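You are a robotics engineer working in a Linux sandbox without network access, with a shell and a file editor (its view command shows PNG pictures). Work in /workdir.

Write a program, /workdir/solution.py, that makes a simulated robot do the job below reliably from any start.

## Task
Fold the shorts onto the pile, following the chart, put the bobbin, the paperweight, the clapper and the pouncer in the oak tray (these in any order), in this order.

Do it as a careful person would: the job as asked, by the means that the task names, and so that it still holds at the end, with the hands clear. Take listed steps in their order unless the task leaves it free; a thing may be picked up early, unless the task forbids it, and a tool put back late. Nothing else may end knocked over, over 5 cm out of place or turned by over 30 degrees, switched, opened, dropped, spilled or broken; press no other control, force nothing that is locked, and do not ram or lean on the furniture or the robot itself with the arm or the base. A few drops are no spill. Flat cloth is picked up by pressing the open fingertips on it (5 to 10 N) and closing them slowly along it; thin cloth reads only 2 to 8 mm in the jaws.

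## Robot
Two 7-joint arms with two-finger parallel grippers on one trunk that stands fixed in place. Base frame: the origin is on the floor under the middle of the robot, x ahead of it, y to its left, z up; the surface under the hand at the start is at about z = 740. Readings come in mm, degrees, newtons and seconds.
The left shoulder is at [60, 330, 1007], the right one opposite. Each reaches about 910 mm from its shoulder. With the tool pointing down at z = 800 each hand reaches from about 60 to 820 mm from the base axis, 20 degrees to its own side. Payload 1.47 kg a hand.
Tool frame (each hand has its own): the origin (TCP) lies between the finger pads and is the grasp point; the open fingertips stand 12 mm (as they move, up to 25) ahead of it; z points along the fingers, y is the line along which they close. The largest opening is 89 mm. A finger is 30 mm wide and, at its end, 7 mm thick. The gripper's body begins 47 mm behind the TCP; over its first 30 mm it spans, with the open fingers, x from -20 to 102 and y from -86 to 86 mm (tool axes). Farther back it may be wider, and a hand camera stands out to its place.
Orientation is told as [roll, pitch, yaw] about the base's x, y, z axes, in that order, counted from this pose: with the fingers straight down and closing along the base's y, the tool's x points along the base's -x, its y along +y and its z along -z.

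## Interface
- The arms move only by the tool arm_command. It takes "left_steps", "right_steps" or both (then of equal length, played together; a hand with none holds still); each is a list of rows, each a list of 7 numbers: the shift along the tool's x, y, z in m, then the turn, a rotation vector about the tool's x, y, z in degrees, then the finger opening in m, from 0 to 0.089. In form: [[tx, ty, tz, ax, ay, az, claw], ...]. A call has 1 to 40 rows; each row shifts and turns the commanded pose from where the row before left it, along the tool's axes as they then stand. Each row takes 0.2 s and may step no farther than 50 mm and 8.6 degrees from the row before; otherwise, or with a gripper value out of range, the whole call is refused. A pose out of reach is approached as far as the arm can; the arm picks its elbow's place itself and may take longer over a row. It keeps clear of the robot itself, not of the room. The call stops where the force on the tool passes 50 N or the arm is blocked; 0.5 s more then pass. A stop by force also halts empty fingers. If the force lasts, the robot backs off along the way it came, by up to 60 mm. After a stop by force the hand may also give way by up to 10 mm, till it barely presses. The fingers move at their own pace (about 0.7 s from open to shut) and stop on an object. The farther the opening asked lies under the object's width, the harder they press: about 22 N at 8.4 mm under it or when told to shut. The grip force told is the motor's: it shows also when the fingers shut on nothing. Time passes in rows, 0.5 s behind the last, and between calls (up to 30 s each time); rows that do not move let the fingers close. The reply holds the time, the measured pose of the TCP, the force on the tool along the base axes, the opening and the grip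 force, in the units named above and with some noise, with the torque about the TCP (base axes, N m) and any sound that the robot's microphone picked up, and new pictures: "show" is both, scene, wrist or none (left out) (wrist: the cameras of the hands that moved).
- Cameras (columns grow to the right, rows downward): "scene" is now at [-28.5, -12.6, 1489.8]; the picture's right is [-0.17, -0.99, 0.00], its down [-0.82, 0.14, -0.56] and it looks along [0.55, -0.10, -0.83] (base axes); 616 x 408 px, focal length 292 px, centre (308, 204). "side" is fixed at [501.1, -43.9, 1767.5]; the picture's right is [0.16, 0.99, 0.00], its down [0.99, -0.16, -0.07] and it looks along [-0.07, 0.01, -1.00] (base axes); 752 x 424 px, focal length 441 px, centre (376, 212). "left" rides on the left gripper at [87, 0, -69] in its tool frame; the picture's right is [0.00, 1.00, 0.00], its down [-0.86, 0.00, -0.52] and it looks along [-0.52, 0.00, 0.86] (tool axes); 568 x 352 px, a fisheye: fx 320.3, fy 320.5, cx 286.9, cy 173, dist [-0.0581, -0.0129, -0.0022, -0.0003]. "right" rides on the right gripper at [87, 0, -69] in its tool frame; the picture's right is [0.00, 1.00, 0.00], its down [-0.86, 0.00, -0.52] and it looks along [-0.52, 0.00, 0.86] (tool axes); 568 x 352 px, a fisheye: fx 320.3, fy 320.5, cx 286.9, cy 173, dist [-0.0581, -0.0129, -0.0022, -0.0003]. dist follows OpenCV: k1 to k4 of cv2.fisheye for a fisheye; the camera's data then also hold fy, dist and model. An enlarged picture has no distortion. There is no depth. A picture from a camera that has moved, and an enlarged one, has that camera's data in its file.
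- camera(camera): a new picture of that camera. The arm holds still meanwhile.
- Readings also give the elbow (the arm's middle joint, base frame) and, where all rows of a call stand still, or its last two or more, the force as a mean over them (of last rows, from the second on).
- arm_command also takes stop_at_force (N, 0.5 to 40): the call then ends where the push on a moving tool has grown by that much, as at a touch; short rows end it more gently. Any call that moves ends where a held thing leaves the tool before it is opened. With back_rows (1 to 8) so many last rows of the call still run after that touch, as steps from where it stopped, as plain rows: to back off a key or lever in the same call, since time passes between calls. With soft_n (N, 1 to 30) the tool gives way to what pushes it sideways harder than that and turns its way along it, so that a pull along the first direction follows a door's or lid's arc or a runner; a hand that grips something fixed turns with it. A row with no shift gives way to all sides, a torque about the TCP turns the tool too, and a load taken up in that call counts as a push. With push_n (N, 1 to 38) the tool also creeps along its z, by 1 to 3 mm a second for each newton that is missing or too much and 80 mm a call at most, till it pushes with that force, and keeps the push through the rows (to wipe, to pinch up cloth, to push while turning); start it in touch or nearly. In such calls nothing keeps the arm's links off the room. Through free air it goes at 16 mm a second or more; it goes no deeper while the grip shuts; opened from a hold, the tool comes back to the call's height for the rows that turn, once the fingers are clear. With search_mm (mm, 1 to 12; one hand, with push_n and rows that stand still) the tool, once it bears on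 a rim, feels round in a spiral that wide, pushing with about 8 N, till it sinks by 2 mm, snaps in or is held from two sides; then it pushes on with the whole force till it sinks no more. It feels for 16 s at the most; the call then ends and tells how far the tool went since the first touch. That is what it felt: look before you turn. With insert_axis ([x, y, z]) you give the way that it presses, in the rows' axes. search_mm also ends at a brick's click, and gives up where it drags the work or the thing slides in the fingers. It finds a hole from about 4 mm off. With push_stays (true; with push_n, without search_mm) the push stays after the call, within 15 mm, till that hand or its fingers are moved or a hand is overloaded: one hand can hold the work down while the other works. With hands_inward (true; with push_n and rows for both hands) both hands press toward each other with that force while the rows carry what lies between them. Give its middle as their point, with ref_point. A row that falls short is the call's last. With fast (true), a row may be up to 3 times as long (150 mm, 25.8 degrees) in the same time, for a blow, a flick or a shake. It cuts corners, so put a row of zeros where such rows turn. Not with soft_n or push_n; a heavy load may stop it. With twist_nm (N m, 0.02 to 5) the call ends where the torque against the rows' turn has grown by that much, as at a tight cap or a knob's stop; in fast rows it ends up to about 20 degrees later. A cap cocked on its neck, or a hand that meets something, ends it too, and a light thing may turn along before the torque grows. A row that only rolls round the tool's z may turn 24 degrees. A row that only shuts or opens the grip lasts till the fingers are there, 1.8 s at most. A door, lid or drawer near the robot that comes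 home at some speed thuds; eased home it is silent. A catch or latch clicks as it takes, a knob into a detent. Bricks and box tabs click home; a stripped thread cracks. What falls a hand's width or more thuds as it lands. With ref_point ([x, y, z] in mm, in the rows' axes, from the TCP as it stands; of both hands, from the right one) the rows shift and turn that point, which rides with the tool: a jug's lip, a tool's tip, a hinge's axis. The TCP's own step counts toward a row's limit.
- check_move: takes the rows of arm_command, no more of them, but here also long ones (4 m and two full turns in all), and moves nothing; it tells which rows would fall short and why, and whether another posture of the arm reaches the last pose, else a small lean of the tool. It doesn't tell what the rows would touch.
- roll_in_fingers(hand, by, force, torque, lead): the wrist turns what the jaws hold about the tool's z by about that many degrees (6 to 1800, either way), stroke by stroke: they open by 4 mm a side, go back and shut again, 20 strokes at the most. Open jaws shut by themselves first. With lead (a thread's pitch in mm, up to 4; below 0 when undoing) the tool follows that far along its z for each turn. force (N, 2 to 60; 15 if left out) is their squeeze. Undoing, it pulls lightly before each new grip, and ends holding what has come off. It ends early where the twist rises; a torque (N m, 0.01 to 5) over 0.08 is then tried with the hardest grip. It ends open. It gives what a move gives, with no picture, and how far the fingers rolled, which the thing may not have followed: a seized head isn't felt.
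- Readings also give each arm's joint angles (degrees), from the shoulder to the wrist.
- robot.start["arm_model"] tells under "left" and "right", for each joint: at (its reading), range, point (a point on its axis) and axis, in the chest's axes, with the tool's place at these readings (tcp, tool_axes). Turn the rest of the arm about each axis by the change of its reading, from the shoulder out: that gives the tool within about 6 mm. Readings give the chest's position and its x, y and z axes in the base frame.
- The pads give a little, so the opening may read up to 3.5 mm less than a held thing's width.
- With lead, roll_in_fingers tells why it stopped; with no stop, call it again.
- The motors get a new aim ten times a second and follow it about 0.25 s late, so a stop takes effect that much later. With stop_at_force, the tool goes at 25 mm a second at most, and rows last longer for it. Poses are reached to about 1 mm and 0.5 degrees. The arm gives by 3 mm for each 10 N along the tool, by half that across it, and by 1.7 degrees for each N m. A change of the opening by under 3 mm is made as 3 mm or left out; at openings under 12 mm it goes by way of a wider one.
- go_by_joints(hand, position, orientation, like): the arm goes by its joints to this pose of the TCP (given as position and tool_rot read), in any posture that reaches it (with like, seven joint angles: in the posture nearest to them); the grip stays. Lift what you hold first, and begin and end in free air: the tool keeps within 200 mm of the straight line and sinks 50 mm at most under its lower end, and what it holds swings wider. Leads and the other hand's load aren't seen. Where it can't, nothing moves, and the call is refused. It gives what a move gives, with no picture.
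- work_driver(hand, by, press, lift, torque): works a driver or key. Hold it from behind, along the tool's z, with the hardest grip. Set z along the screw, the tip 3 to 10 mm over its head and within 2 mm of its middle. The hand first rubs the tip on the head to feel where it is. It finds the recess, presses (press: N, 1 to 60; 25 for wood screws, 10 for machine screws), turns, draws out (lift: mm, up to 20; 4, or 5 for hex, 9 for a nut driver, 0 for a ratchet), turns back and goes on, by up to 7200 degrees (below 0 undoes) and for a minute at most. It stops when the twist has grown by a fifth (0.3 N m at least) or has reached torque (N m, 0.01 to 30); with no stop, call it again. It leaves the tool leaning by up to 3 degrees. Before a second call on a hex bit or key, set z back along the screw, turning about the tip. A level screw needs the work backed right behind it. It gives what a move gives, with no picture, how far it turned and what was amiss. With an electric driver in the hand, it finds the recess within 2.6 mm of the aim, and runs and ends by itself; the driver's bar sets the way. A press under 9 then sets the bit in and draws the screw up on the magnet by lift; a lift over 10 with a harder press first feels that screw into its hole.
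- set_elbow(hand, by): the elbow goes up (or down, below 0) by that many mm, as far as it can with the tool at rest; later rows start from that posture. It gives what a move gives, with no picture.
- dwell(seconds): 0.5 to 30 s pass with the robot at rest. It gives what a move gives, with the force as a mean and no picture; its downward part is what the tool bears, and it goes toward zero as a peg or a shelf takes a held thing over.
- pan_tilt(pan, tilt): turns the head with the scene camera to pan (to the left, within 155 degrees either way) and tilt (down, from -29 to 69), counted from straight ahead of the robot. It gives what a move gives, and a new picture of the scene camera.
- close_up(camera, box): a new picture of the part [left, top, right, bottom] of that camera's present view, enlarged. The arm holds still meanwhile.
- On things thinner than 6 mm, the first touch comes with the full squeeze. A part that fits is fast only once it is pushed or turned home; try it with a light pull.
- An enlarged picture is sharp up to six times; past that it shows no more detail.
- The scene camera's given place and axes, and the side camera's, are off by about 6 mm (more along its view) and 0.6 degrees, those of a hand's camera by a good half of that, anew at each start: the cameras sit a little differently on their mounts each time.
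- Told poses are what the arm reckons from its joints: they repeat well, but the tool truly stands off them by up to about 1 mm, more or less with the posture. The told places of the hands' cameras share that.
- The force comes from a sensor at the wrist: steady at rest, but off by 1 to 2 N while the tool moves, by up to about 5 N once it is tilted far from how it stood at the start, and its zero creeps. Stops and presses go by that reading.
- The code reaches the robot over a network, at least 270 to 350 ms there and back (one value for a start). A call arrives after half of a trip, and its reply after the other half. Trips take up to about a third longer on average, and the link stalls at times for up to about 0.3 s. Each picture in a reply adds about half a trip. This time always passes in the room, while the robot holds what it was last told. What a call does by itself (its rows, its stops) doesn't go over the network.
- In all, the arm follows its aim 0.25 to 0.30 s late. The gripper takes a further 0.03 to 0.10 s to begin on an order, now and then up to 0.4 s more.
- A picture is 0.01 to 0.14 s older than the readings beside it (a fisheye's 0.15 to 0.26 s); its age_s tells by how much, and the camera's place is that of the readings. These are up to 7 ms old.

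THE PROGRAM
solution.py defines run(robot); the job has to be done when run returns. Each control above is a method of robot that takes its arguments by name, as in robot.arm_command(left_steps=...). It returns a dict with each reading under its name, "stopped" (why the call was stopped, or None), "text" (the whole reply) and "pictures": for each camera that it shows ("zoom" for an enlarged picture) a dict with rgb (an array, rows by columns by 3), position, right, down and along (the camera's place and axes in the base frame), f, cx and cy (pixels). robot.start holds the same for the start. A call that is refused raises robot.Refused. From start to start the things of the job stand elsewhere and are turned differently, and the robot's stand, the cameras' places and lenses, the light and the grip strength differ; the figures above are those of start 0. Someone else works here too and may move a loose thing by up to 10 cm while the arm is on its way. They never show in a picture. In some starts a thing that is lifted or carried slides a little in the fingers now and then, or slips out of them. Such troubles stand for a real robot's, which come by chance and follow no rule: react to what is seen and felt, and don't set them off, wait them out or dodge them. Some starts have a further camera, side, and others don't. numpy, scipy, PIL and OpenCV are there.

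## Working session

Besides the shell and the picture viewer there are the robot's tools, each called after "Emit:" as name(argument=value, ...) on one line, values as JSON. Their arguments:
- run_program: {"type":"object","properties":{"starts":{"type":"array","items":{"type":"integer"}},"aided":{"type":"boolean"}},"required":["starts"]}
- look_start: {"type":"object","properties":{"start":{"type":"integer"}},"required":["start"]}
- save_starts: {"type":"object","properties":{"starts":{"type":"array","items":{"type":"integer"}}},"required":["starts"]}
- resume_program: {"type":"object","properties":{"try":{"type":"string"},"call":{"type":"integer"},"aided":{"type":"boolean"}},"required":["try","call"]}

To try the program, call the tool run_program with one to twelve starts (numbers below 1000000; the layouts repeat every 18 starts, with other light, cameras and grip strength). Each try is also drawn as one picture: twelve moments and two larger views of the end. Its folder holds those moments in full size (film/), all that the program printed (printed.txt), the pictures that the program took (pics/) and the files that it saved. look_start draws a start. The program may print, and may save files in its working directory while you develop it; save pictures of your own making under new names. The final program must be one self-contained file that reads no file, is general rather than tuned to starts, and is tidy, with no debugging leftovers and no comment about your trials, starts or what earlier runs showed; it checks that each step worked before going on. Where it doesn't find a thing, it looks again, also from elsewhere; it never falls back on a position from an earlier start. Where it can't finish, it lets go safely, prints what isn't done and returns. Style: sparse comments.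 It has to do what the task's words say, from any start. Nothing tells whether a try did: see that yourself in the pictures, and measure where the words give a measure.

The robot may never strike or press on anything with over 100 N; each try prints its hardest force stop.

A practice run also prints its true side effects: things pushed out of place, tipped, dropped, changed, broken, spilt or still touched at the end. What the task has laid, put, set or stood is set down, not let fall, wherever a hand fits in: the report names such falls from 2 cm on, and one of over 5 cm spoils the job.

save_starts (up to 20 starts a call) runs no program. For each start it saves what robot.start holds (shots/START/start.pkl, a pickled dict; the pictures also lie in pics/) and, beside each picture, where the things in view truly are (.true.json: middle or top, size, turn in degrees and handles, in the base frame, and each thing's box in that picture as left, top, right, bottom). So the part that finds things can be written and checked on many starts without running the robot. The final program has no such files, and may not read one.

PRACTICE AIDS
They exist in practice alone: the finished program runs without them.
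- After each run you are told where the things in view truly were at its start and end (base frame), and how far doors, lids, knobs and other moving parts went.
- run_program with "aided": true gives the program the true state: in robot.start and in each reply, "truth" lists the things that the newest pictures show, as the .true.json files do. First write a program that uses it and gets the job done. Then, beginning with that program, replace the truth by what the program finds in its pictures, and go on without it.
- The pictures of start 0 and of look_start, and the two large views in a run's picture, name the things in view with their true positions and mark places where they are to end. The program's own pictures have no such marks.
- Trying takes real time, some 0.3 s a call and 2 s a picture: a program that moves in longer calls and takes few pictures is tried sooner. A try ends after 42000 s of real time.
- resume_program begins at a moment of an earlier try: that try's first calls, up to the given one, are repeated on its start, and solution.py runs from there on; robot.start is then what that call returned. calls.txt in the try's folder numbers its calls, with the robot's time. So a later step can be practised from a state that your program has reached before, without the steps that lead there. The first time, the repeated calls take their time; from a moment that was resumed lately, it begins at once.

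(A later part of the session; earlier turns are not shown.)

Emit:
run_program(starts=[540,541,544,546,548,550,551,552,553,554,556,557])

```text
start 540: the program ran to its end; ended at 327 s after 165 calls; force stops 0; side effects: none; picture: runs/035_start540/film.png
truly, at the start (base frame, mm): blue shorts middle [484.0, -200.0, 743.0], its own corners (two of the hem, then the upper outer ends) [[303.0, 40.0, 748.0], [303.0, -440.0, 748.0], [667.0, -348.0, 748.0], [666.0, -55.0, 752.0]], the middle of its top edge [667.0, -200.0, 742.0], 100% lying open; bobbin middle [323.0, 106.0, 760.0], turned 94.0 degrees; hem tray top [582.0, 120.0, 744.0], turned -99.0 degrees; paperweight middle [443.0, 154.0, 758.0], turned 97.0 degrees; clapper middle [441.0, 274.0, 756.0], turned -105.0 degrees; pouncer middle [415.0, 81.0, 753.0], turned -82.0 degrees; oak tray middle [582.0, 120.0, 752.0], turned -99.0 degrees; folding chart middle [827.0, -134.0, 873.0], turned -99.0 degrees
truly, at the end (base frame, mm): blue shorts middle [490.0, -586.0, 781.0], its own corners (two of the hem, then the upper outer ends) [[524.0, -693.0, 775.0], [531.0, -715.0, 774.0], [592.0, -641.0, 772.0], [604.0, -637.0, 789.0]], the middle of its top edge [619.0, -502.0, 778.0], 32% lying open; bobbin middle [553.0, 180.0, 764.0], turned 125.0 degrees; hem tray top [582.0, 122.0, 744.0], turned -98.0 degrees; paperweight middle [584.0, 130.0, 762.0], turned 113.0 degrees; clapper middle [571.0, 72.0, 760.0], turned 172.0 degrees; pouncer middle [631.0, 171.0, 757.0], turned -99.0 degrees; oak tray middle [582.0, 122.0, 752.0], turned -98.0 degrees; folded grey shorts middle [497.0, -600.0, 763.0], turned -100.0 degrees; folded grey shorts middle [496.0, -588.0, 747.0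], turned -102.0 degrees

start 541: the program ran to its end; ended at 353 s after 177 calls; force stops 0; side effects: none; picture: runs/035_start541/film.png
truly, at the start (base frame, mm): blue shorts middle [434.0, -250.0, 743.0], its own corners (two of the hem, then the upper outer ends) [[253.0, -10.0, 748.0], [253.0, -490.0, 748.0], [617.0, -398.0, 748.0], [616.0, -105.0, 752.0]], the middle of its top edge [617.0, -250.0, 742.0], 100% lying open; bobbin middle [446.0, 242.0, 760.0], turned -55.0 degrees; hem tray top [539.0, 93.0, 744.0], turned -95.0 degrees; paperweight middle [258.0, 30.0, 758.0], turned -90.0 degrees; clapper middle [298.0, 309.0, 756.0], turned 156.0 degrees; pouncer middle [391.0, 156.0, 753.0], turned -107.0 degrees; oak tray middle [539.0, 93.0, 752.0], turned -95.0 degrees
truly, at the end (base frame, mm): blue shorts middle [453.0, -653.0, 780.0], its own corners (two of the hem, then the upper outer ends) [[530.0, -765.0, 767.0], [544.0, -770.0, 769.0], [547.0, -671.0, 772.0], [570.0, -647.0, 785.0]], the middle of its top edge [532.0, -526.0, 775.0], 32% lying open; bobbin middle [504.0, 149.0, 764.0], turned -47.0 degrees; hem tray top [539.0, 94.0, 744.0], turned -95.0 degrees; paperweight middle [538.0, 100.0, 762.0], turned -40.0 degrees; clapper middle [539.0, 41.0, 760.0], turned 175.0 degrees; pouncer middle [585.0, 143.0, 757.0], turned -95.0 degrees; oak tray middle [539.0, 94.0, 752.0], turned -95.0 degrees; folding chart middle [767.0, -268.0, 873.0], turned -78.0 degrees; folded grey shorts middle [472.0, -652.0, 763.0], turned -73.0 degrees; folded grey shorts middle [464.0, -644.0, 747.0], turned -76.0 degrees

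start 544: the program ran to its end; ended at 360 s after 175 calls; force stops 0; side effects: none; picture: runs/035_start544/film.png
truly, at the start (base frame, mm): blue shorts middle [584.0, -250.0, 743.0], its own corners (two of the hem, then the upper outer ends) [[403.0, -10.0, 748.0], [403.0, -490.0, 748.0], [767.0, -397.0, 748.0], [766.0, -105.0, 752.0]], the middle of its top edge [767.0, -250.0, 742.0], 100% lying open; bobbin middle [463.0, 47.0, 760.0], turned -86.0 degrees; hem tray top [742.0, 126.0, 744.0], turned -79.0 degrees; paperweight middle [511.0, 117.0, 758.0], turned 116.0 degrees; clapper middle [550.0, 228.0, 756.0], turned -106.0 degrees; pouncer middle [555.0, 22.0, 753.0], turned -65.0 degrees; oak tray middle [742.0, 126.0, 752.0], turned -79.0 degrees
truly, at the end (base frame, mm): blue shorts middle [704.0, -657.0, 783.0], its own corners (two of the hem, then the upper outer ends) [[720.0, -735.0, 772.0], [723.0, -778.0, 780.0], [758.0, -744.0, 772.0], [773.0, -762.0, 784.0]], the middle of its top edge [849.0, -645.0, 783.0], 29% lying open; bobbin middle [689.0, 170.0, 764.0], turned -41.0 degrees; hem tray top [742.0, 127.0, 744.0], turned -78.0 degrees; paperweight middle [735.0, 131.0, 762.0], turned 153.0 degrees; clapper middle [750.0, 74.0, 760.0], turned -168.0 degrees; pouncer middle [767.0, 186.0, 757.0], turned -78.0 degrees; oak tray middle [742.0, 127.0, 752.0], turned -78.0 degrees
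Not done neatly: the folded shorts are 30 mm off the edges or the size of the pile.

start 546: the program ran to its end; ended at 338 s after 168 calls; force stops 0; side effects: none; picture: runs/035_start546/film.png
truly, at the start (base frame, mm): blue shorts middle [484.0, -100.0, 743.0], its own corners (two of the hem, then the upper outer ends) [[303.0, 140.0, 748.0], [303.0, -340.0, 748.0], [667.0, -248.0, 748.0], [666.0, 45.0, 752.0]], the middle of its top edge [667.0, -100.0, 742.0], 100% lying open; bobbin middle [385.0, 346.0, 760.0], turned -13.0 degrees; hem tray top [636.0, 224.0, 744.0], turned 13.0 degrees; paperweight middle [486.0, 402.0, 758.0], turned -41.0 degrees; clapper middle [315.0, 399.0, 756.0], turned 79.0 degrees; pouncer middle [443.0, 270.0, 753.0], turned 169.0 degrees; oak tray middle [636.0, 224.0, 752.0], turned 13.0 degrees
truly, at the end (base frame, mm): blue shorts middle [473.0, -502.0, 781.0], its own corners (two of the hem, then the upper outer ends) [[545.0, -597.0, 772.0], [563.0, -601.0, 776.0], [585.0, -513.0, 772.0], [597.0, -514.0, 786.0]], the middle of its top edge [565.0, -376.0, 785.0], 32% lying open; bobbin middle [575.0, 243.0, 764.0], turned 4.0 degrees; hem tray top [636.0, 224.0, 744.0], turned 13.0 degrees; paperweight middle [629.0, 255.0, 762.0], turned -37.0 degrees; clapper middle [644.0, 191.0, 760.0], turned 11.0 degrees; pouncer middle [681.0, 267.0, 757.0], turned 103.0 degrees; folded grey shorts middle [490.0, -506.0, 763.0], turned -81.0 degrees; folded grey shorts middle [487.0, -503.0, 747.0], turned -84.0 degrees; oak tray middle [636.0, 224.0, 752.0], turned 13.0 degrees; folding chart middle [841.0, -208.0, 873.0], turned -93.0 degrees

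start 548: the program ran to its end; ended at 312 s after 159 calls; force stops 0; side effects: none; picture: runs/035_start548/film.png
truly, at the start (base frame, mm): blue shorts middle [534.0, -250.0, 743.0], its own corners (two of the hem, then the upper outer ends) [[353.0, -10.0, 748.0], [353.0, -490.0, 748.0], [717.0, -397.0, 748.0], [716.0, -105.0, 752.0]], the middle of its top edge [717.0, -250.0, 742.0], 100% lying open; bobbin middle [368.0, 228.0, 760.0], turned -150.0 degrees; hem tray top [629.0, 81.0, 744.0], turned -102.0 degrees; paperweight middle [459.0, 57.0, 758.0], turned -20.0 degrees; clapper middle [413.0, 150.0, 756.0], turned 168.0 degrees; pouncer middle [472.0, 281.0, 753.0], turned 14.0 degrees; folding chart middle [878.0, -229.0, 873.0], turned -94.0 degrees; oak tray middle [629.0, 81.0, 752.0], turned -102.0 degrees; folded grey shorts middle [569.0, -623.0, 763.0], turned -88.0 degrees; folded grey shorts middle [565.0, -623.0, 747.0], turned -91.0 degrees
truly, at the end (base frame, mm): blue shorts middle [547.0, -612.0, 781.0], its own corners (two of the hem, then the upper outer ends) [[596.0, -715.0, 772.0], [615.0, -736.0, 775.0], [642.0, -643.0, 772.0], [659.0, -648.0, 783.0]], the middle of its top edge [654.0, -507.0, 780.0], 31% lying open; bobbin middle [603.0, 146.0, 764.0], turned -143.0 degrees; hem tray top [630.0, 85.0, 744.0], turned -102.0 degrees; paperweight middle [634.0, 92.0, 762.0], turned 3.0 degrees; clapper middle [626.0, 35.0, 760.0], turned 168.0 degrees; pouncer middle [684.0, 131.0, 757.0], turned 78.0 degrees; oak tray middle [630.0, 85.0, 752.0], turned -102.0 degrees; folded grey shorts middle [569.0, -623.0, 763.0], turned -88.0 degrees; folded grey shorts middle [565.0, -623.0, 747.0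], turned -91.0 degrees

start 550: the program ran to its end; ended at 607 s after 348 calls; force stops 0; side effects: none; picture: runs/035_start550/film.png
truly, at the start (base frame, mm): blue shorts middle [434.0, -250.0, 743.0], its own corners (two of the hem, then the upper outer ends) [[253.0, -10.0, 748.0], [253.0, -490.0, 748.0], [617.0, -398.0, 748.0], [616.0, -105.0, 752.0]], the middle of its top edge [617.0, -250.0, 742.0], 100% lying open; bobbin middle [292.0, 184.0, 760.0], turned -69.0 degrees; hem tray top [528.0, 114.0, 744.0], turned -84.0 degrees; paperweight middle [375.0, 146.0, 758.0], turned 171.0 degrees; clapper middle [282.0, 78.0, 756.0], turned 121.0 degrees; pouncer middle [390.0, 65.0, 753.0], turned -93.0 degrees; oak tray middle [528.0, 114.0, 752.0], turned -84.0 degrees; folding chart middle [731.0, -186.0, 873.0], turned -89.0 degrees
truly, at the end (base frame, mm): blue shorts middle [378.0, -660.0, 781.0], its own corners (two of the hem, then the upper outer ends) [[421.0, -752.0, 772.0], [449.0, -788.0, 776.0], [475.0, -698.0, 772.0], [490.0, -690.0, 788.0]], the middle of its top edge [482.0, -560.0, 773.0], 31% lying open; bobbin middle [484.0, 161.0, 764.0], turned -31.0 degrees; hem tray top [528.0, 114.0, 744.0], turned -84.0 degrees; paperweight middle [409.0, 204.0, 758.0], turned 175.0 degrees; clapper middle [539.0, 79.0, 760.0], turned -173.0 degrees; pouncer middle [560.0, 171.0, 757.0], turned -85.0 degrees; oak tray middle [528.0, 114.0, 752.0], turned -84.0 degrees; folding chart middle [731.0, -186.0, 873.0], turned -89.0 degrees; folded grey shorts middle [400.0, -672.0, 763.0], turned -87.0 degrees; folded grey shorts middle [396.0, -674.0, 747.0], turned -90.0 degrees
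Stopped, because the paperweight cannot be brought into the tray. Not done: putting the paperweight in the tray.

start 551: the program ran to its end; ended at 344 s after 177 calls; force stops 0; side effects: none; picture: runs/035_start551/film.png
truly, at the start (base frame, mm): blue shorts middle [534.0, -250.0, 743.0], its own corners (two of the hem, then the upper outer ends) [[353.0, -10.0, 748.0], [353.0, -490.0, 748.0], [717.0, -397.0, 748.0], [716.0, -105.0, 752.0]], the middle of its top edge [717.0, -250.0, 742.0], 100% lying open; bobbin middle [508.0, 251.0, 760.0], turned 10.0 degrees; hem tray top [650.0, 84.0, 744.0], turned -105.0 degrees; paperweight middle [501.0, 153.0, 758.0], turned 173.0 degrees; clapper middle [395.0, 170.0, 756.0], turned 23.0 degrees; pouncer middle [391.0, 16.0, 753.0], turned -95.0 degrees; oak tray middle [650.0, 84.0, 752.0], turned -105.0 degrees
truly, at the end (base frame, mm): blue shorts middle [537.0, -650.0, 780.0], its own corners (two of the hem, then the upper outer ends) [[578.0, -754.0, 773.0], [611.0, -764.0, 768.0], [646.0, -690.0, 772.0], [654.0, -680.0, 789.0]], the middle of its top edge [651.0, -550.0, 775.0], 32% lying open; bobbin middle [626.0, 144.0, 764.0], turned 4.0 degrees; hem tray top [650.0, 84.0, 744.0], turned -105.0 degrees; paperweight middle [647.0, 91.0, 760.0], turned 12.0 degrees; clapper middle [639.0, 33.0, 760.0], turned -15.0 degrees; pouncer middle [704.0, 127.0, 757.0], turned -110.0 degrees; oak tray middle [650.0, 84.0, 752.0], turned -105.0 degrees; folded grey shorts middle [545.0, -664.0, 763.0], turned -92.0 degrees; folded grey shorts middle [540.0, -661.0, 747.0], turned -95.0 degrees

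start 552: the program ran to its end; ended at 350 s after 169 calls; force stops 0; side effects: none; picture: runs/035_start552/film.png
truly, at the start (base frame, mm): blue shorts middle [484.0, -150.0, 743.0], its own corners (two of the hem, then the upper outer ends) [[303.0, 90.0, 748.0], [303.0, -390.0, 748.0], [667.0, -298.0, 748.0], [666.0, -5.0, 752.0]], the middle of its top edge [667.0, -150.0, 742.0], 100% lying open; bobbin middle [428.0, 168.0, 760.0], turned 57.0 degrees; hem tray top [564.0, 184.0, 744.0], turned -85.0 degrees; paperweight middle [382.0, 360.0, 758.0], turned 8.0 degrees; clapper middle [321.0, 244.0, 756.0], turned -81.0 degrees; pouncer middle [571.0, 337.0, 753.0], turned 71.0 degrees; oak tray middle [564.0, 184.0, 752.0], turned -85.0 degrees; folding chart middle [810.0, -96.0, 873.0], turned -101.0 degrees
truly, at the end (base frame, mm): blue shorts middle [564.0, -538.0, 781.0], its own corners (two of the hem, then the upper outer ends) [[572.0, -625.0, 777.0], [592.0, -674.0, 770.0], [660.0, -606.0, 775.0], [666.0, -604.0, 795.0]], the middle of its top edge [701.0, -473.0, 777.0], 32% lying open; bobbin middle [523.0, 233.0, 764.0], turned 85.0 degrees; hem tray top [564.0, 185.0, 744.0], turned -85.0 degrees; paperweight middle [564.0, 190.0, 762.0], turned 7.0 degrees; clapper middle [564.0, 132.0, 760.0], turned 4.0 degrees; pouncer middle [599.0, 243.0, 757.0], turned 91.0 degrees; oak tray middle [564.0, 185.0, 752.0], turned -85.0 degrees; folded grey shorts middle [568.0, -551.0, 763.0], turned -105.0 degrees; folded grey shorts middle [570.0, -535.0, 747.0], turned -107.0 degrees

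start 553: the program ran to its end; ended at 334 s after 167 calls; force stops 0; side effects: none; picture: runs/035_start553/film.png
truly, at the start (base frame, mm): blue shorts middle [434.0, -150.0, 743.0], its own corners (two of the hem, then the upper outer ends) [[253.0, 90.0, 748.0], [253.0, -390.0, 748.0], [617.0, -298.0, 748.0], [616.0, -5.0, 752.0]], the middle of its top edge [617.0, -150.0, 742.0], 100% lying open; bobbin middle [333.0, 326.0, 760.0], turned 126.0 degrees; hem tray top [509.0, 187.0, 744.0], turned -107.0 degrees; paperweight middle [256.0, 205.0, 758.0], turned 108.0 degrees; clapper middle [367.0, 164.0, 756.0], turned 81.0 degrees; pouncer middle [541.0, 386.0, 753.0], turned 0.0 degrees; oak tray middle [509.0, 187.0, 752.0], turned -107.0 degrees; folding chart middle [767.0, -269.0, 873.0], turned -91.0 degrees
truly, at the end (base frame, mm): blue shorts middle [444.0, -546.0, 780.0], its own corners (two of the hem, then the upper outer ends) [[492.0, -660.0, 776.0], [523.0, -670.0, 767.0], [552.0, -573.0, 772.0], [568.0, -564.0, 785.0]], the middle of its top edge [544.0, -430.0, 777.0], 32% lying open; bobbin middle [487.0, 251.0, 764.0], turned 110.0 degrees; hem tray top [510.0, 188.0, 744.0], turned -106.0 degrees; paperweight middle [513.0, 194.0, 762.0], turned 125.0 degrees; clapper middle [496.0, 139.0, 760.0], turned 163.0 degrees; pouncer middle [566.0, 228.0, 757.0], turned -107.0 degrees; oak tray middle [510.0, 188.0, 752.0], turned -106.0 degrees; folded grey shorts middle [456.0, -561.0, 763.0], turned -86.0 degrees; folded grey shorts middle [453.0, -561.0, 747.0], turned -88.0 degrees; folding chart middle [767.0, -269.0, 873.0], turned -91.0 degrees

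start 554: the program ran to its end; ended at 340 s after 159 calls; force stops 0; side effects: none; picture: runs/035_start554/film.png
truly, at the start (base frame, mm): blue shorts middle [534.0, -250.0, 743.0], its own corners (two of the hem, then the upper outer ends) [[353.0, -10.0, 748.0], [353.0, -490.0, 748.0], [717.0, -397.0, 748.0], [716.0, -105.0, 752.0]], the middle of its top edge [717.0, -250.0, 742.0], 100% lying open; bobbin middle [480.0, 61.0, 760.0], turned -96.0 degrees; hem tray top [725.0, 102.0, 744.0], turned -107.0 degrees; paperweight middle [358.0, 254.0, 758.0], turned 132.0 degrees; clapper middle [459.0, 148.0, 756.0], turned -2.0 degrees; pouncer middle [582.0, 20.0, 753.0], turned -110.0 degrees; oak tray middle [725.0, 102.0, 752.0], turned -107.0 degrees
truly, at the end (base frame, mm): blue shorts middle [603.0, -649.0, 781.0], its own corners (two of the hem, then the upper outer ends) [[669.0, -747.0, 772.0], [688.0, -763.0, 771.0], [707.0, -674.0, 772.0], [720.0, -662.0, 785.0]], the middle of its top edge [695.0, -531.0, 775.0], 31% lying open; bobbin middle [702.0, 165.0, 764.0], turned -81.0 degrees; hem tray top [725.0, 103.0, 744.0], turned -106.0 degrees; paperweight middle [729.0, 108.0, 762.0], turned 130.0 degrees; clapper middle [710.0, 53.0, 760.0], turned -19.0 degrees; pouncer middle [780.0, 145.0, 757.0], turned -110.0 degrees; oak tray middle [725.0, 103.0, 752.0], turned -106.0 degrees

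start 556: the program ran to its end; ended at 363 s after 179 calls; force stops 0; side effects: none; picture: runs/035_start556/film.png
truly, at the start (base frame, mm): blue shorts middle [484.0, -250.0, 743.0], its own corners (two of the hem, then the upper outer ends) [[303.0, -10.0, 748.0], [303.0, -490.0, 748.0], [667.0, -398.0, 748.0], [666.0, -105.0, 752.0]], the middle of its top edge [667.0, -250.0, 742.0], 100% lying open; bobbin middle [352.0, 71.0, 760.0], turned 107.0 degrees; hem tray top [682.0, 92.0, 744.0], turned -114.0 degrees; paperweight middle [392.0, 139.0, 758.0], turned 82.0 degrees; clapper middle [410.0, 277.0, 756.0], turned 69.0 degrees; pouncer middle [498.0, 3.0, 753.0], turned 96.0 degrees; oak tray middle [682.0, 92.0, 752.0], turned -114.0 degrees
truly, at the end (base frame, mm): blue shorts middle [524.0, -620.0, 781.0], its own corners (two of the hem, then the upper outer ends) [[580.0, -710.0, 781.0], [598.0, -736.0, 767.0], [622.0, -648.0, 772.0], [647.0, -637.0, 791.0]], the middle of its top edge [622.0, -519.0, 772.0], 31% lying open; bobbin middle [667.0, 156.0, 764.0], turned 124.0 degrees; hem tray top [682.0, 93.0, 744.0], turned -114.0 degrees; paperweight middle [685.0, 98.0, 762.0], turned 92.0 degrees; clapper middle [658.0, 47.0, 760.0], turned -25.0 degrees; pouncer middle [742.0, 125.0, 757.0], turned 66.0 degrees; oak tray middle [682.0, 93.0, 752.0], turned -114.0 degrees; folded grey shorts middle [535.0, -631.0, 763.0], turned -88.0 degrees; folded grey shorts middle [531.0, -632.0, 747.0], turned -91.0 degrees; folding chart middle [836.0, -327.0, 873.0], turned -97.0 degrees

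start 557: the program ran to its end; ended at 351 s after 169 calls; force stops 0; side effects: none; picture: runs/035_start557/film.png
truly, at the start (base frame, mm): blue shorts middle [584.0, -250.0, 743.0], its own corners (two of the hem, then the upper outer ends) [[403.0, -10.0, 748.0], [403.0, -490.0, 748.0], [767.0, -397.0, 748.0], [766.0, -105.0, 752.0]], the middle of its top edge [767.0, -250.0, 742.0], 100% lying open; bobbin middle [580.0, 242.0, 760.0], turned -87.0 degrees; hem tray top [799.0, 97.0, 744.0], turned -89.0 degrees; paperweight middle [536.0, 143.0, 758.0], turned -105.0 degrees; clapper middle [420.0, 171.0, 756.0], turned -97.0 degrees; pouncer middle [505.0, 46.0, 753.0], turned 131.0 degrees
truly, at the end (base frame, mm): blue shorts middle [705.0, -633.0, 782.0], its own corners (two of the hem, then the upper outer ends) [[761.0, -712.0, 777.0], [773.0, -739.0, 759.0], [810.0, -676.0, 768.0], [831.0, -658.0, 783.0]], the middle of its top edge [821.0, -534.0, 777.0], 32% lying open; bobbin middle [759.0, 149.0, 764.0], turned -78.0 degrees; hem tray top [799.0, 97.0, 744.0], turned -89.0 degrees; paperweight middle [798.0, 103.0, 762.0], turned -83.0 degrees; clapper middle [801.0, 46.0, 760.0], turned 0.0 degrees; pouncer middle [837.0, 153.0, 757.0], turned 87.0 degrees
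```

```bash
cd /workdir; ls; ls runs | tail -20; wc -l src/*.py solution.py
```

```text
cal.py
clear.py
cmp.py
cs.py
e1.py
e2.py
e3.py
e4.py
e5.py
e6.py
fin.py
fin2.py
final.py
final_028.py
final_030.py
final_034.py
kin.py
lib.py
lib2.py
log.txt
ls.py
mk.sh
mont.py
ov.py
pe.py
pics
piles.pkl
pl.py
reach.py
reach2.py
runs
seq.py
seq2.py
sheet.py
shots
skew.npy
skew.py
solution.py
src
src_bak21
src_old
st.py
start0
t1.py
t2.py
t3.py
tc.py
tf.py
tk.py
tl.py
tm.py
tn.py
tv.py
ufin.py
ufold.py
v001_scene.pkl
v003_scene.pkl
v004_right.pkl
v005_right.pkl
v006_right.pkl
v006_scene.pkl
v008_right.pkl
v010_right.pkl
v013_right.pkl
v015_right.pkl
v018_right.pkl
v020_right.pkl
v027_right.pkl
v029_right.pkl
v032_right.pkl
v034_right.pkl
v037_right.pkl
v042_scene.pkl
v044_scene.pkl
v046_scene.pkl
v048_scene.pkl
v049_right.pkl
v051_right.pkl
v052_right.pkl
v054_scene.pkl
v058_left.pkl
v060_left.pkl
v060_right.pkl
v061_right.pkl
v061_scene.pkl
v063_left.pkl
v064_left.pkl
v065_left.pkl
v066_left.pkl
v067_left.pkl
v068_left.pkl
v069_left.pkl
v070_left.pkl
v071_left.pkl
v073_left.pkl
v074_left.pkl
v075_left.pkl
v075_right.pkl
v076_left.pkl
v076_right.pkl
v077_right.pkl
v078_left.pkl
v078_right.pkl
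v079_left.pkl
v080_left.pkl
v080_right.pkl
v081_left.pkl
v081_right.pkl
v082_left.pkl
v082_right.pkl
v083_left.pkl
v083_right.pkl
v084_left.pkl
v085_left.pkl
v086_left.pkl
v087_left.pkl
v087_right.pkl
v088_left.pkl
v088_right.pkl
v089_left.pkl
v090_left.pkl
v091_left.pkl
v092_left.pkl
v093_left.pkl
v094_left.pkl
v095_left.pkl
v096_left.pkl
v097_left.pkl
v098_left.pkl
v102_left.pkl
v103_left.pkl
v104_left.pkl
v105_left.pkl
v106_left.pkl
v107_left.pkl
v108_left.pkl
v109_left.pkl
v110_left.pkl
v111_left.pkl
v112_left.pkl
v113_left.pkl
v114_left.pkl
v115_left.pkl
v117_scene.pkl
v119_left.pkl
v120_left.pkl
v121_left.pkl
v122_left.pkl
v123_left.pkl
v124_left.pkl
v125_left.pkl
v126_left.pkl
v127_left.pkl
v128_left.pkl
v129_left.pkl
v130_left.pkl
v131_left.pkl
v132_left.pkl
v136_left.pkl
v137_left.pkl
v138_left.pkl
v139_left.pkl
v140_left.pkl
v141_left.pkl
v142_left.pkl
v143_left.pkl
v144_left.pkl
v145_left.pkl
v146_left.pkl
v147_left.pkl
v148_left.pkl
v149_left.pkl
v153_left.pkl
v154_left.pkl
v158_left.pkl
v159_left.pkl
v160_left.pkl
v161_left.pkl
view
zz.py
034_start366
034_start367
034_start369
034_start370
034_start371
034_start373
034_start375
034_start377
035_start540
035_start541
035_start544
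035_start546
035_start548
035_start550
035_start551
035_start552
035_start553
035_start554
035_start556
035_start557
   355 src/cloth.py
   107 src/cloth0.py
   107 src/cloth1.py
   217 src/core.py
    40 src/dev.py
    32 src/e7.py
    45 src/e8.py
    43 src/e9.py
     0 src/empty.py
   137 src/eyes.py
    52 src/fake.py
   100 src/find.py
   252 src/things.py
    67 src/things0.py
    10 src/v.py
    19 src/v2.py
     8 src/v3.py
    22 src/vdrop.py
    28 src/wrap.py
  1061 solution.py
  2702 total
```

```bash
cd /workdir; cat src/things.py
```

```text
TRAY_FLOOR, TRAY_INSIDE = 4.0, vec(91, 71)
# Width in the jaws and the fingertips' height. The tall things go last.
GRIPS = {'clapper': (38, 8), 'pouncer': (36, 5), 'paperweight': (42, 4), 'bobbin': (38, 10)}
# Places in the tray, with its length along the reach and across it.
SPOTS = ({'clapper': (0, -33), 'paperweight': (0, 31), 'pouncer': (54, 31), 'bobbin': (-56, 31)},
         {'clapper': (0, -52), 'paperweight': (0, 6), 'pouncer': (41, 54), 'bobbin': (-39, 52)})
LOOKOUTS = [[vec(x, y, TABLE) for x, y in spots] for spots in (
    ((330, 260), (525, 205), (730, 150)), ((300, 80), (480, -30), (660, -60)), ((340, 420), (560, 420)))]
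PLAIN, FAINT = 0.7, 0.55
GONE = np.inf
HOVER, LOW = 125.0, 48.0
LIFT, CARRY = 60.0, 44.0  # the way slopes down to the tray, so that a slip does no harm


def grip_pose(point, yaw, pitch, tips):
    R = tool(yaw, pitch)
    p = point - 12 * R[:, 2]
    p[2] = touch_height(R, 40) + tips
    return p, R


class Tidier:
    """Puts the things in the tray with the left hand."""

    def __init__(self, arms, eyes):
        self.arms, self.eyes = arms, eyes
        self.kinds, self.places = dict(KINDS), {}
        self.put, self.dropped = set(), set()

    def sight(self, name, pictures, near, half, least=FAINT):
        """Notes where the thing is and gives the score, if that beats least. What was dropped may lie on its side."""
        kinds, others = [(KINDS[name], 0)], []
        if name in self.dropped:
            kinds += [(TIPPED[name], 0.1)] if name in TIPPED else []
            others = [(self.kinds[other], self.places[other]) for other in GRIPS if other != name]
        best = None
        for kind, lead in kinds:
            score, frame = locate(pictures, kind, near, half, others)
            if score > (best + lead if best else least):
                best, self.kinds[name], self.places[name] = score, kind, frame
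        return best

    def survey(self, names):
        """Looks over more and more of the table till all these are plainly seen."""
        scores = dict.fromkeys(names, FAINT)
        for targets in LOOKOUTS:
            pictures = [self.eyes.look('left', target, 350) for target in targets]
            for name in names:
                if name in self.dropped:
                    last = self.places[name].origin
                    scores[name] = self.sight(name, pictures, last, 110, scores[name]) or scores[name]
                least = max(scores[name], PLAIN if name in self.dropped else FAINT)
                scores[name] = self.sight(name, pictures, vec(540, 180), 380, least) or scores[name]
            names = [name for name in names if scores[name] < PLAIN]
            if not names:
                return
        for name in names:
            if scores[name] == FAINT:
                raise GiveUp(f'the {name} is not in sight')

    def spot(self, name, picture, half):
        """Finds a thing again near its last place; tells how far it is from there (GONE if not seen)."""
        last = self.places[name]
        if not self.sight(name, [picture], last.origin, half):
            return GONE
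        kind, frame = self.kinds[name], self.places[name]
        turned = 0 if kind.round else np.radians(abs(wrap(frame.angle - last.angle, 180)))
        return np.linalg.norm((frame.origin - last.origin)[:2]) + turned * kind.half[0] / 2

    def in_tray(self, name):
        place, kind = self.places[name], self.kinds[name]
        ends = place.at(vec(-1, 1)[:, None] * (kind.half[0] - 12), 0)
        return box_gap(self.places[TRAY].local(ends), TRAY_INSIDE).max() < 0

    def check_tray(self):
        """Finds the tray again, and strikes off what was put in it but is not there."""
        for height in (310, 350, 330, 370):
            picture = self.eyes.look('left', self.places[TRAY].origin, height)
            moved = self.spot(TRAY, picture, 230)
            if moved == GONE:
                self.survey([TRAY])
            elif moved < 25:
                break
        for name in sorted(self.put):
            if self.spot(name, picture, 130) == GONE:
                self.dropped.add(name)
                self.survey([name])
            if not self.in_tray(name):
                self.put.remove(name)

    def rims(self, names):
        return np.concatenate([self.kinds[name].rim(self.places[name]) for name in names])

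    def best_grip(self, name):
        """The yaw that leaves the open fingers the most room, and that room."""
        place = self.places[name]
        natural = bearing(place.origin - SHOULDER['left']) + 180
        yaws = natural + (np.arange(-90, 91, 10) if self.kinds[name].round else wrap(vec(place.angle) - natural, 180))
        others = self.rims(other for other in self.places if other != name)

        def room(yaw):
            gaps = box_gap(Frame(place.origin, yaw).local(others), (15, GRIPS[name][0] / 2 + 20))
            return min(gaps.min(), 20) - abs(yaw - natural) / 50
        yaw = max(yaws, key=room)
        return yaw, room(yaw)

    def free_spot(self, name):
        """Where the thing is to lie: its planned place or, if that is taken, the nearest with room for the fingers."""
        tray, kind = self.places[TRAY], self.kinds[name]
        away = bearing(tray.origin - SHOULDER['left'])
        T = Frame(tray.origin, away + wrap(tray.angle - away, 90))
        across = int(abs(wrap(tray.angle - T.angle, 180)) > 45)
        inside, fingers = np.roll(TRAY_INSIDE, across), vec(15, GRIPS[name][0] / 2 + 12.5)
        spots = SPOTS[across][name] + cube(150, 3, 2)
        spots = spots[(np.abs(spots) < inside - 15).all(1)]
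        d = T.local(self.rims(other for other in GRIPS if other != name)) - spots[:, None]
        room = np.minimum(np.minimum(kind.gap(d), box_gap(d, fingers)).min(1),
                          (inside - np.abs(spots) - np.maximum(kind.half, fingers)).min(1))
        best = (np.minimum(room, 5) - np.linalg.norm(spots - SPOTS[across][name], axis=1) / 100).argmax()
        return Frame(T.at(*spots[best]), T.angle + 180)

    def plan_grip(self, name, goal):
        """The grip's pose, its pitch (the least that reaches both the thing and the goal) and the opening."""
        (width, tips), (yaw, room), at = GRIPS[name], self.best_grip(name), self.places[name].origin
        pitch = next((a for a in range(40) if all(in_reach('left', *grip_pose(point, y, a, tips + HOVER))
                                                  for point, y in ((at, yaw), (goal.origin, goal.angle)))), 40)
        margin = np.clip(24 + 2 * room, 12, 32 if name in self.dropped else 24)
        return *grip_pose(at, yaw, pitch, tips + TRAY_FLOOR * self.in_tray(name)), pitch, width + margin

    def take_up(self, name, goal):
        """Grips the thing. Gives the grip's pose and pitch, or None if the fingers find no way in."""
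        arms, width, misses = self.arms, GRIPS[name][0], 0
        for attempt in range(7):
            p, R, _, _ = self.plan_grip(name, goal)
            arms.rise('left', 150)
            arms.swing('left', p + HOVER * UP, R, OPEN)
            moved = self.spot(name, self.eyes.take('left'), 170)
            if moved == GONE:
                self.survey([name])
            if self.in_tray(name) and self.kinds[name] is not KINDS[name]:
                break
            if moved > 20:
                continue
            if misses == 3 or self.best_grip(name)[1] < (-4 if self.in_tray(name) else -11):
                break
            p, R, pitch, opening = self.plan_grip(name, goal)
            arms.go('left', (p + LOW * UP, R))
            # From so near, only an upright thing's place can be judged.
            if attempt < (1 if name in self.dropped else 4) and self.spot(name, self.eyes.take('left'), 110) > 14:
                continue
            arms.go('left', (p + (LOW - 2) * UP, R, opening))
            misses += 1
            if not arms.go('left', (p,), stop_at_force=8):
                # Beside a thing that leans on something, the fingers may not get all the way down.
                if misses == 1 or arms.pose('left')[0][2] > p[2] + 26:
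                    continue
                p = arms.pose('left')[0] + 2 * UP
            arms.play({'left': [(p, R, w) for w in (width + 10, width, 0, 0)]})
            if abs(arms.width('left') - width) < (16 if name in self.dropped else 7):
                return p, R, pitch
            arms.play({'left': [(p, R, max(opening, arms.width('left') + 10))] * 3})
        return None

    def pull_clear(self, name, goal):
        """Drags a thing by its top away from what hems it in."""
        arms, (p, R, _, _) = self.arms, self.plan_grip(name, goal)
        others = self.rims(other for other in self.places if other != name) - self.places[name].origin
        away = max((32 * heading(a) for a in range(0, 360, 15)), key=lambda d: np.linalg.norm(others - d, axis=1).min())
        arms.rise('left', 150)
        arms.swing('left', p + HOVER * UP, R, 14)
        arms.go('left', (p + LIFT * UP,))
        if not arms.go('left', (p + 8 * UP,), step=6, stop_at_force=3):
            arms.go('left', (arms.pose('left')[0] + away,), step=6, push_n=4)

    def set_down(self, p, R):
        """Carries what the hand holds to this pose and lets go, unless it is lost or meets something on the way."""
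        arms = self.arms
        if arms.holds('left') and not arms.travel('left', p + CARRY * UP, R) and arms.holds('left'):
            arms.swing('left', p + HOVER * UP, R)
        if not arms.holds('left'):
            return False
        if arms.go('left', (p + 30 * UP,), stop_at_force=6):
            arms.go('left', (p - 11 * UP,), step=4, stop_at_force=4)
        q, width = arms.pose('left')[0], arms.width('left')
        if q[2] > p[2] + 16 or not arms.holds('left'):
            arms.go('left', (p + LIFT * UP,))
            return False
        arms.go('left', (q, None, width + 11), (q,), (q + 25 * UP,), (q + LIFT * UP,))
        return True

    def find_dropped(self, name):
        p, R = self.arms.pose('left')
        self.places[name] = Frame(vec(*(p + 12 * R[:, 2])[:2], TABLE), yaw_of(R))
        self.dropped.add(name)
        self.arms.release()
        if self.spot(name, self.eyes.look('left', self.places[name].origin, 300), 200) == GONE:
            self.survey([name])

    def move_to_tray(self, name):
        arms, goal = self.arms, self.free_spot(name)
        grip = self.take_up(name, goal)
        if grip:
            p, R, pitch = grip
            q, Q = grip_pose(goal.origin, goal.angle, pitch, 0)
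            q[2] = p[2] + TRAY_FLOOR * (not self.in_tray(name))
            arms.go('left', (p + 20 * UP,), (vec(*p[:2], q[2] + LIFT - TRAY_FLOOR),), step=25)
            if self.set_down(q, Q):
                self.places[name] = goal
                self.put.add(name)
            elif not (arms.holds('left') and self.set_down(p, R)):
                self.find_dropped(name)
        elif self.in_tray(name):
            self.put.add(name)
        else:
            self.pull_clear(name, goal)
        arms.rise('left', 150)

    def put_in_tray(self):
        self.survey([TRAY, *GRIPS])
        tries = dict.fromkeys(GRIPS, 0)
        while True:
            self.check_tray()
            left = [name for name in GRIPS if name not in self.put]
            if not left:
                return
            name = max(left, key=lambda name: min(self.best_grip(name)[1], 0) - 20 * (tries[name] // 3))
            if tries[name] == 6:
                raise GiveUp(f'the {name} cannot be brought into the tray')
            tries[name] += 1
            self.move_to_tray(name)


def run(robot):
    arms = Arms(robot)
    eyes = Eyes(arms)
    tidier = Tidier(arms, eyes)
    folded = False
    try:
        arms.park('left')
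        Folder(arms, eyes).fold_onto_pile()
        folded = True
        arms.park('right')
        tidier.put_in_tray()
        arms.park('left')
    except (GiveUp, robot.Refused) as trouble:
        with contextlib.suppress(robot.Refused):
            arms.release()
        undone = [] if folded else ['folding the shorts onto the pile']
        undone += [f'putting the {name} in the tray' for name in GRIPS if name not in tidier.put]
        print(f'Stopped, because {trouble}. Not done: {", ".join(undone) or "parking the arm"}.')
```

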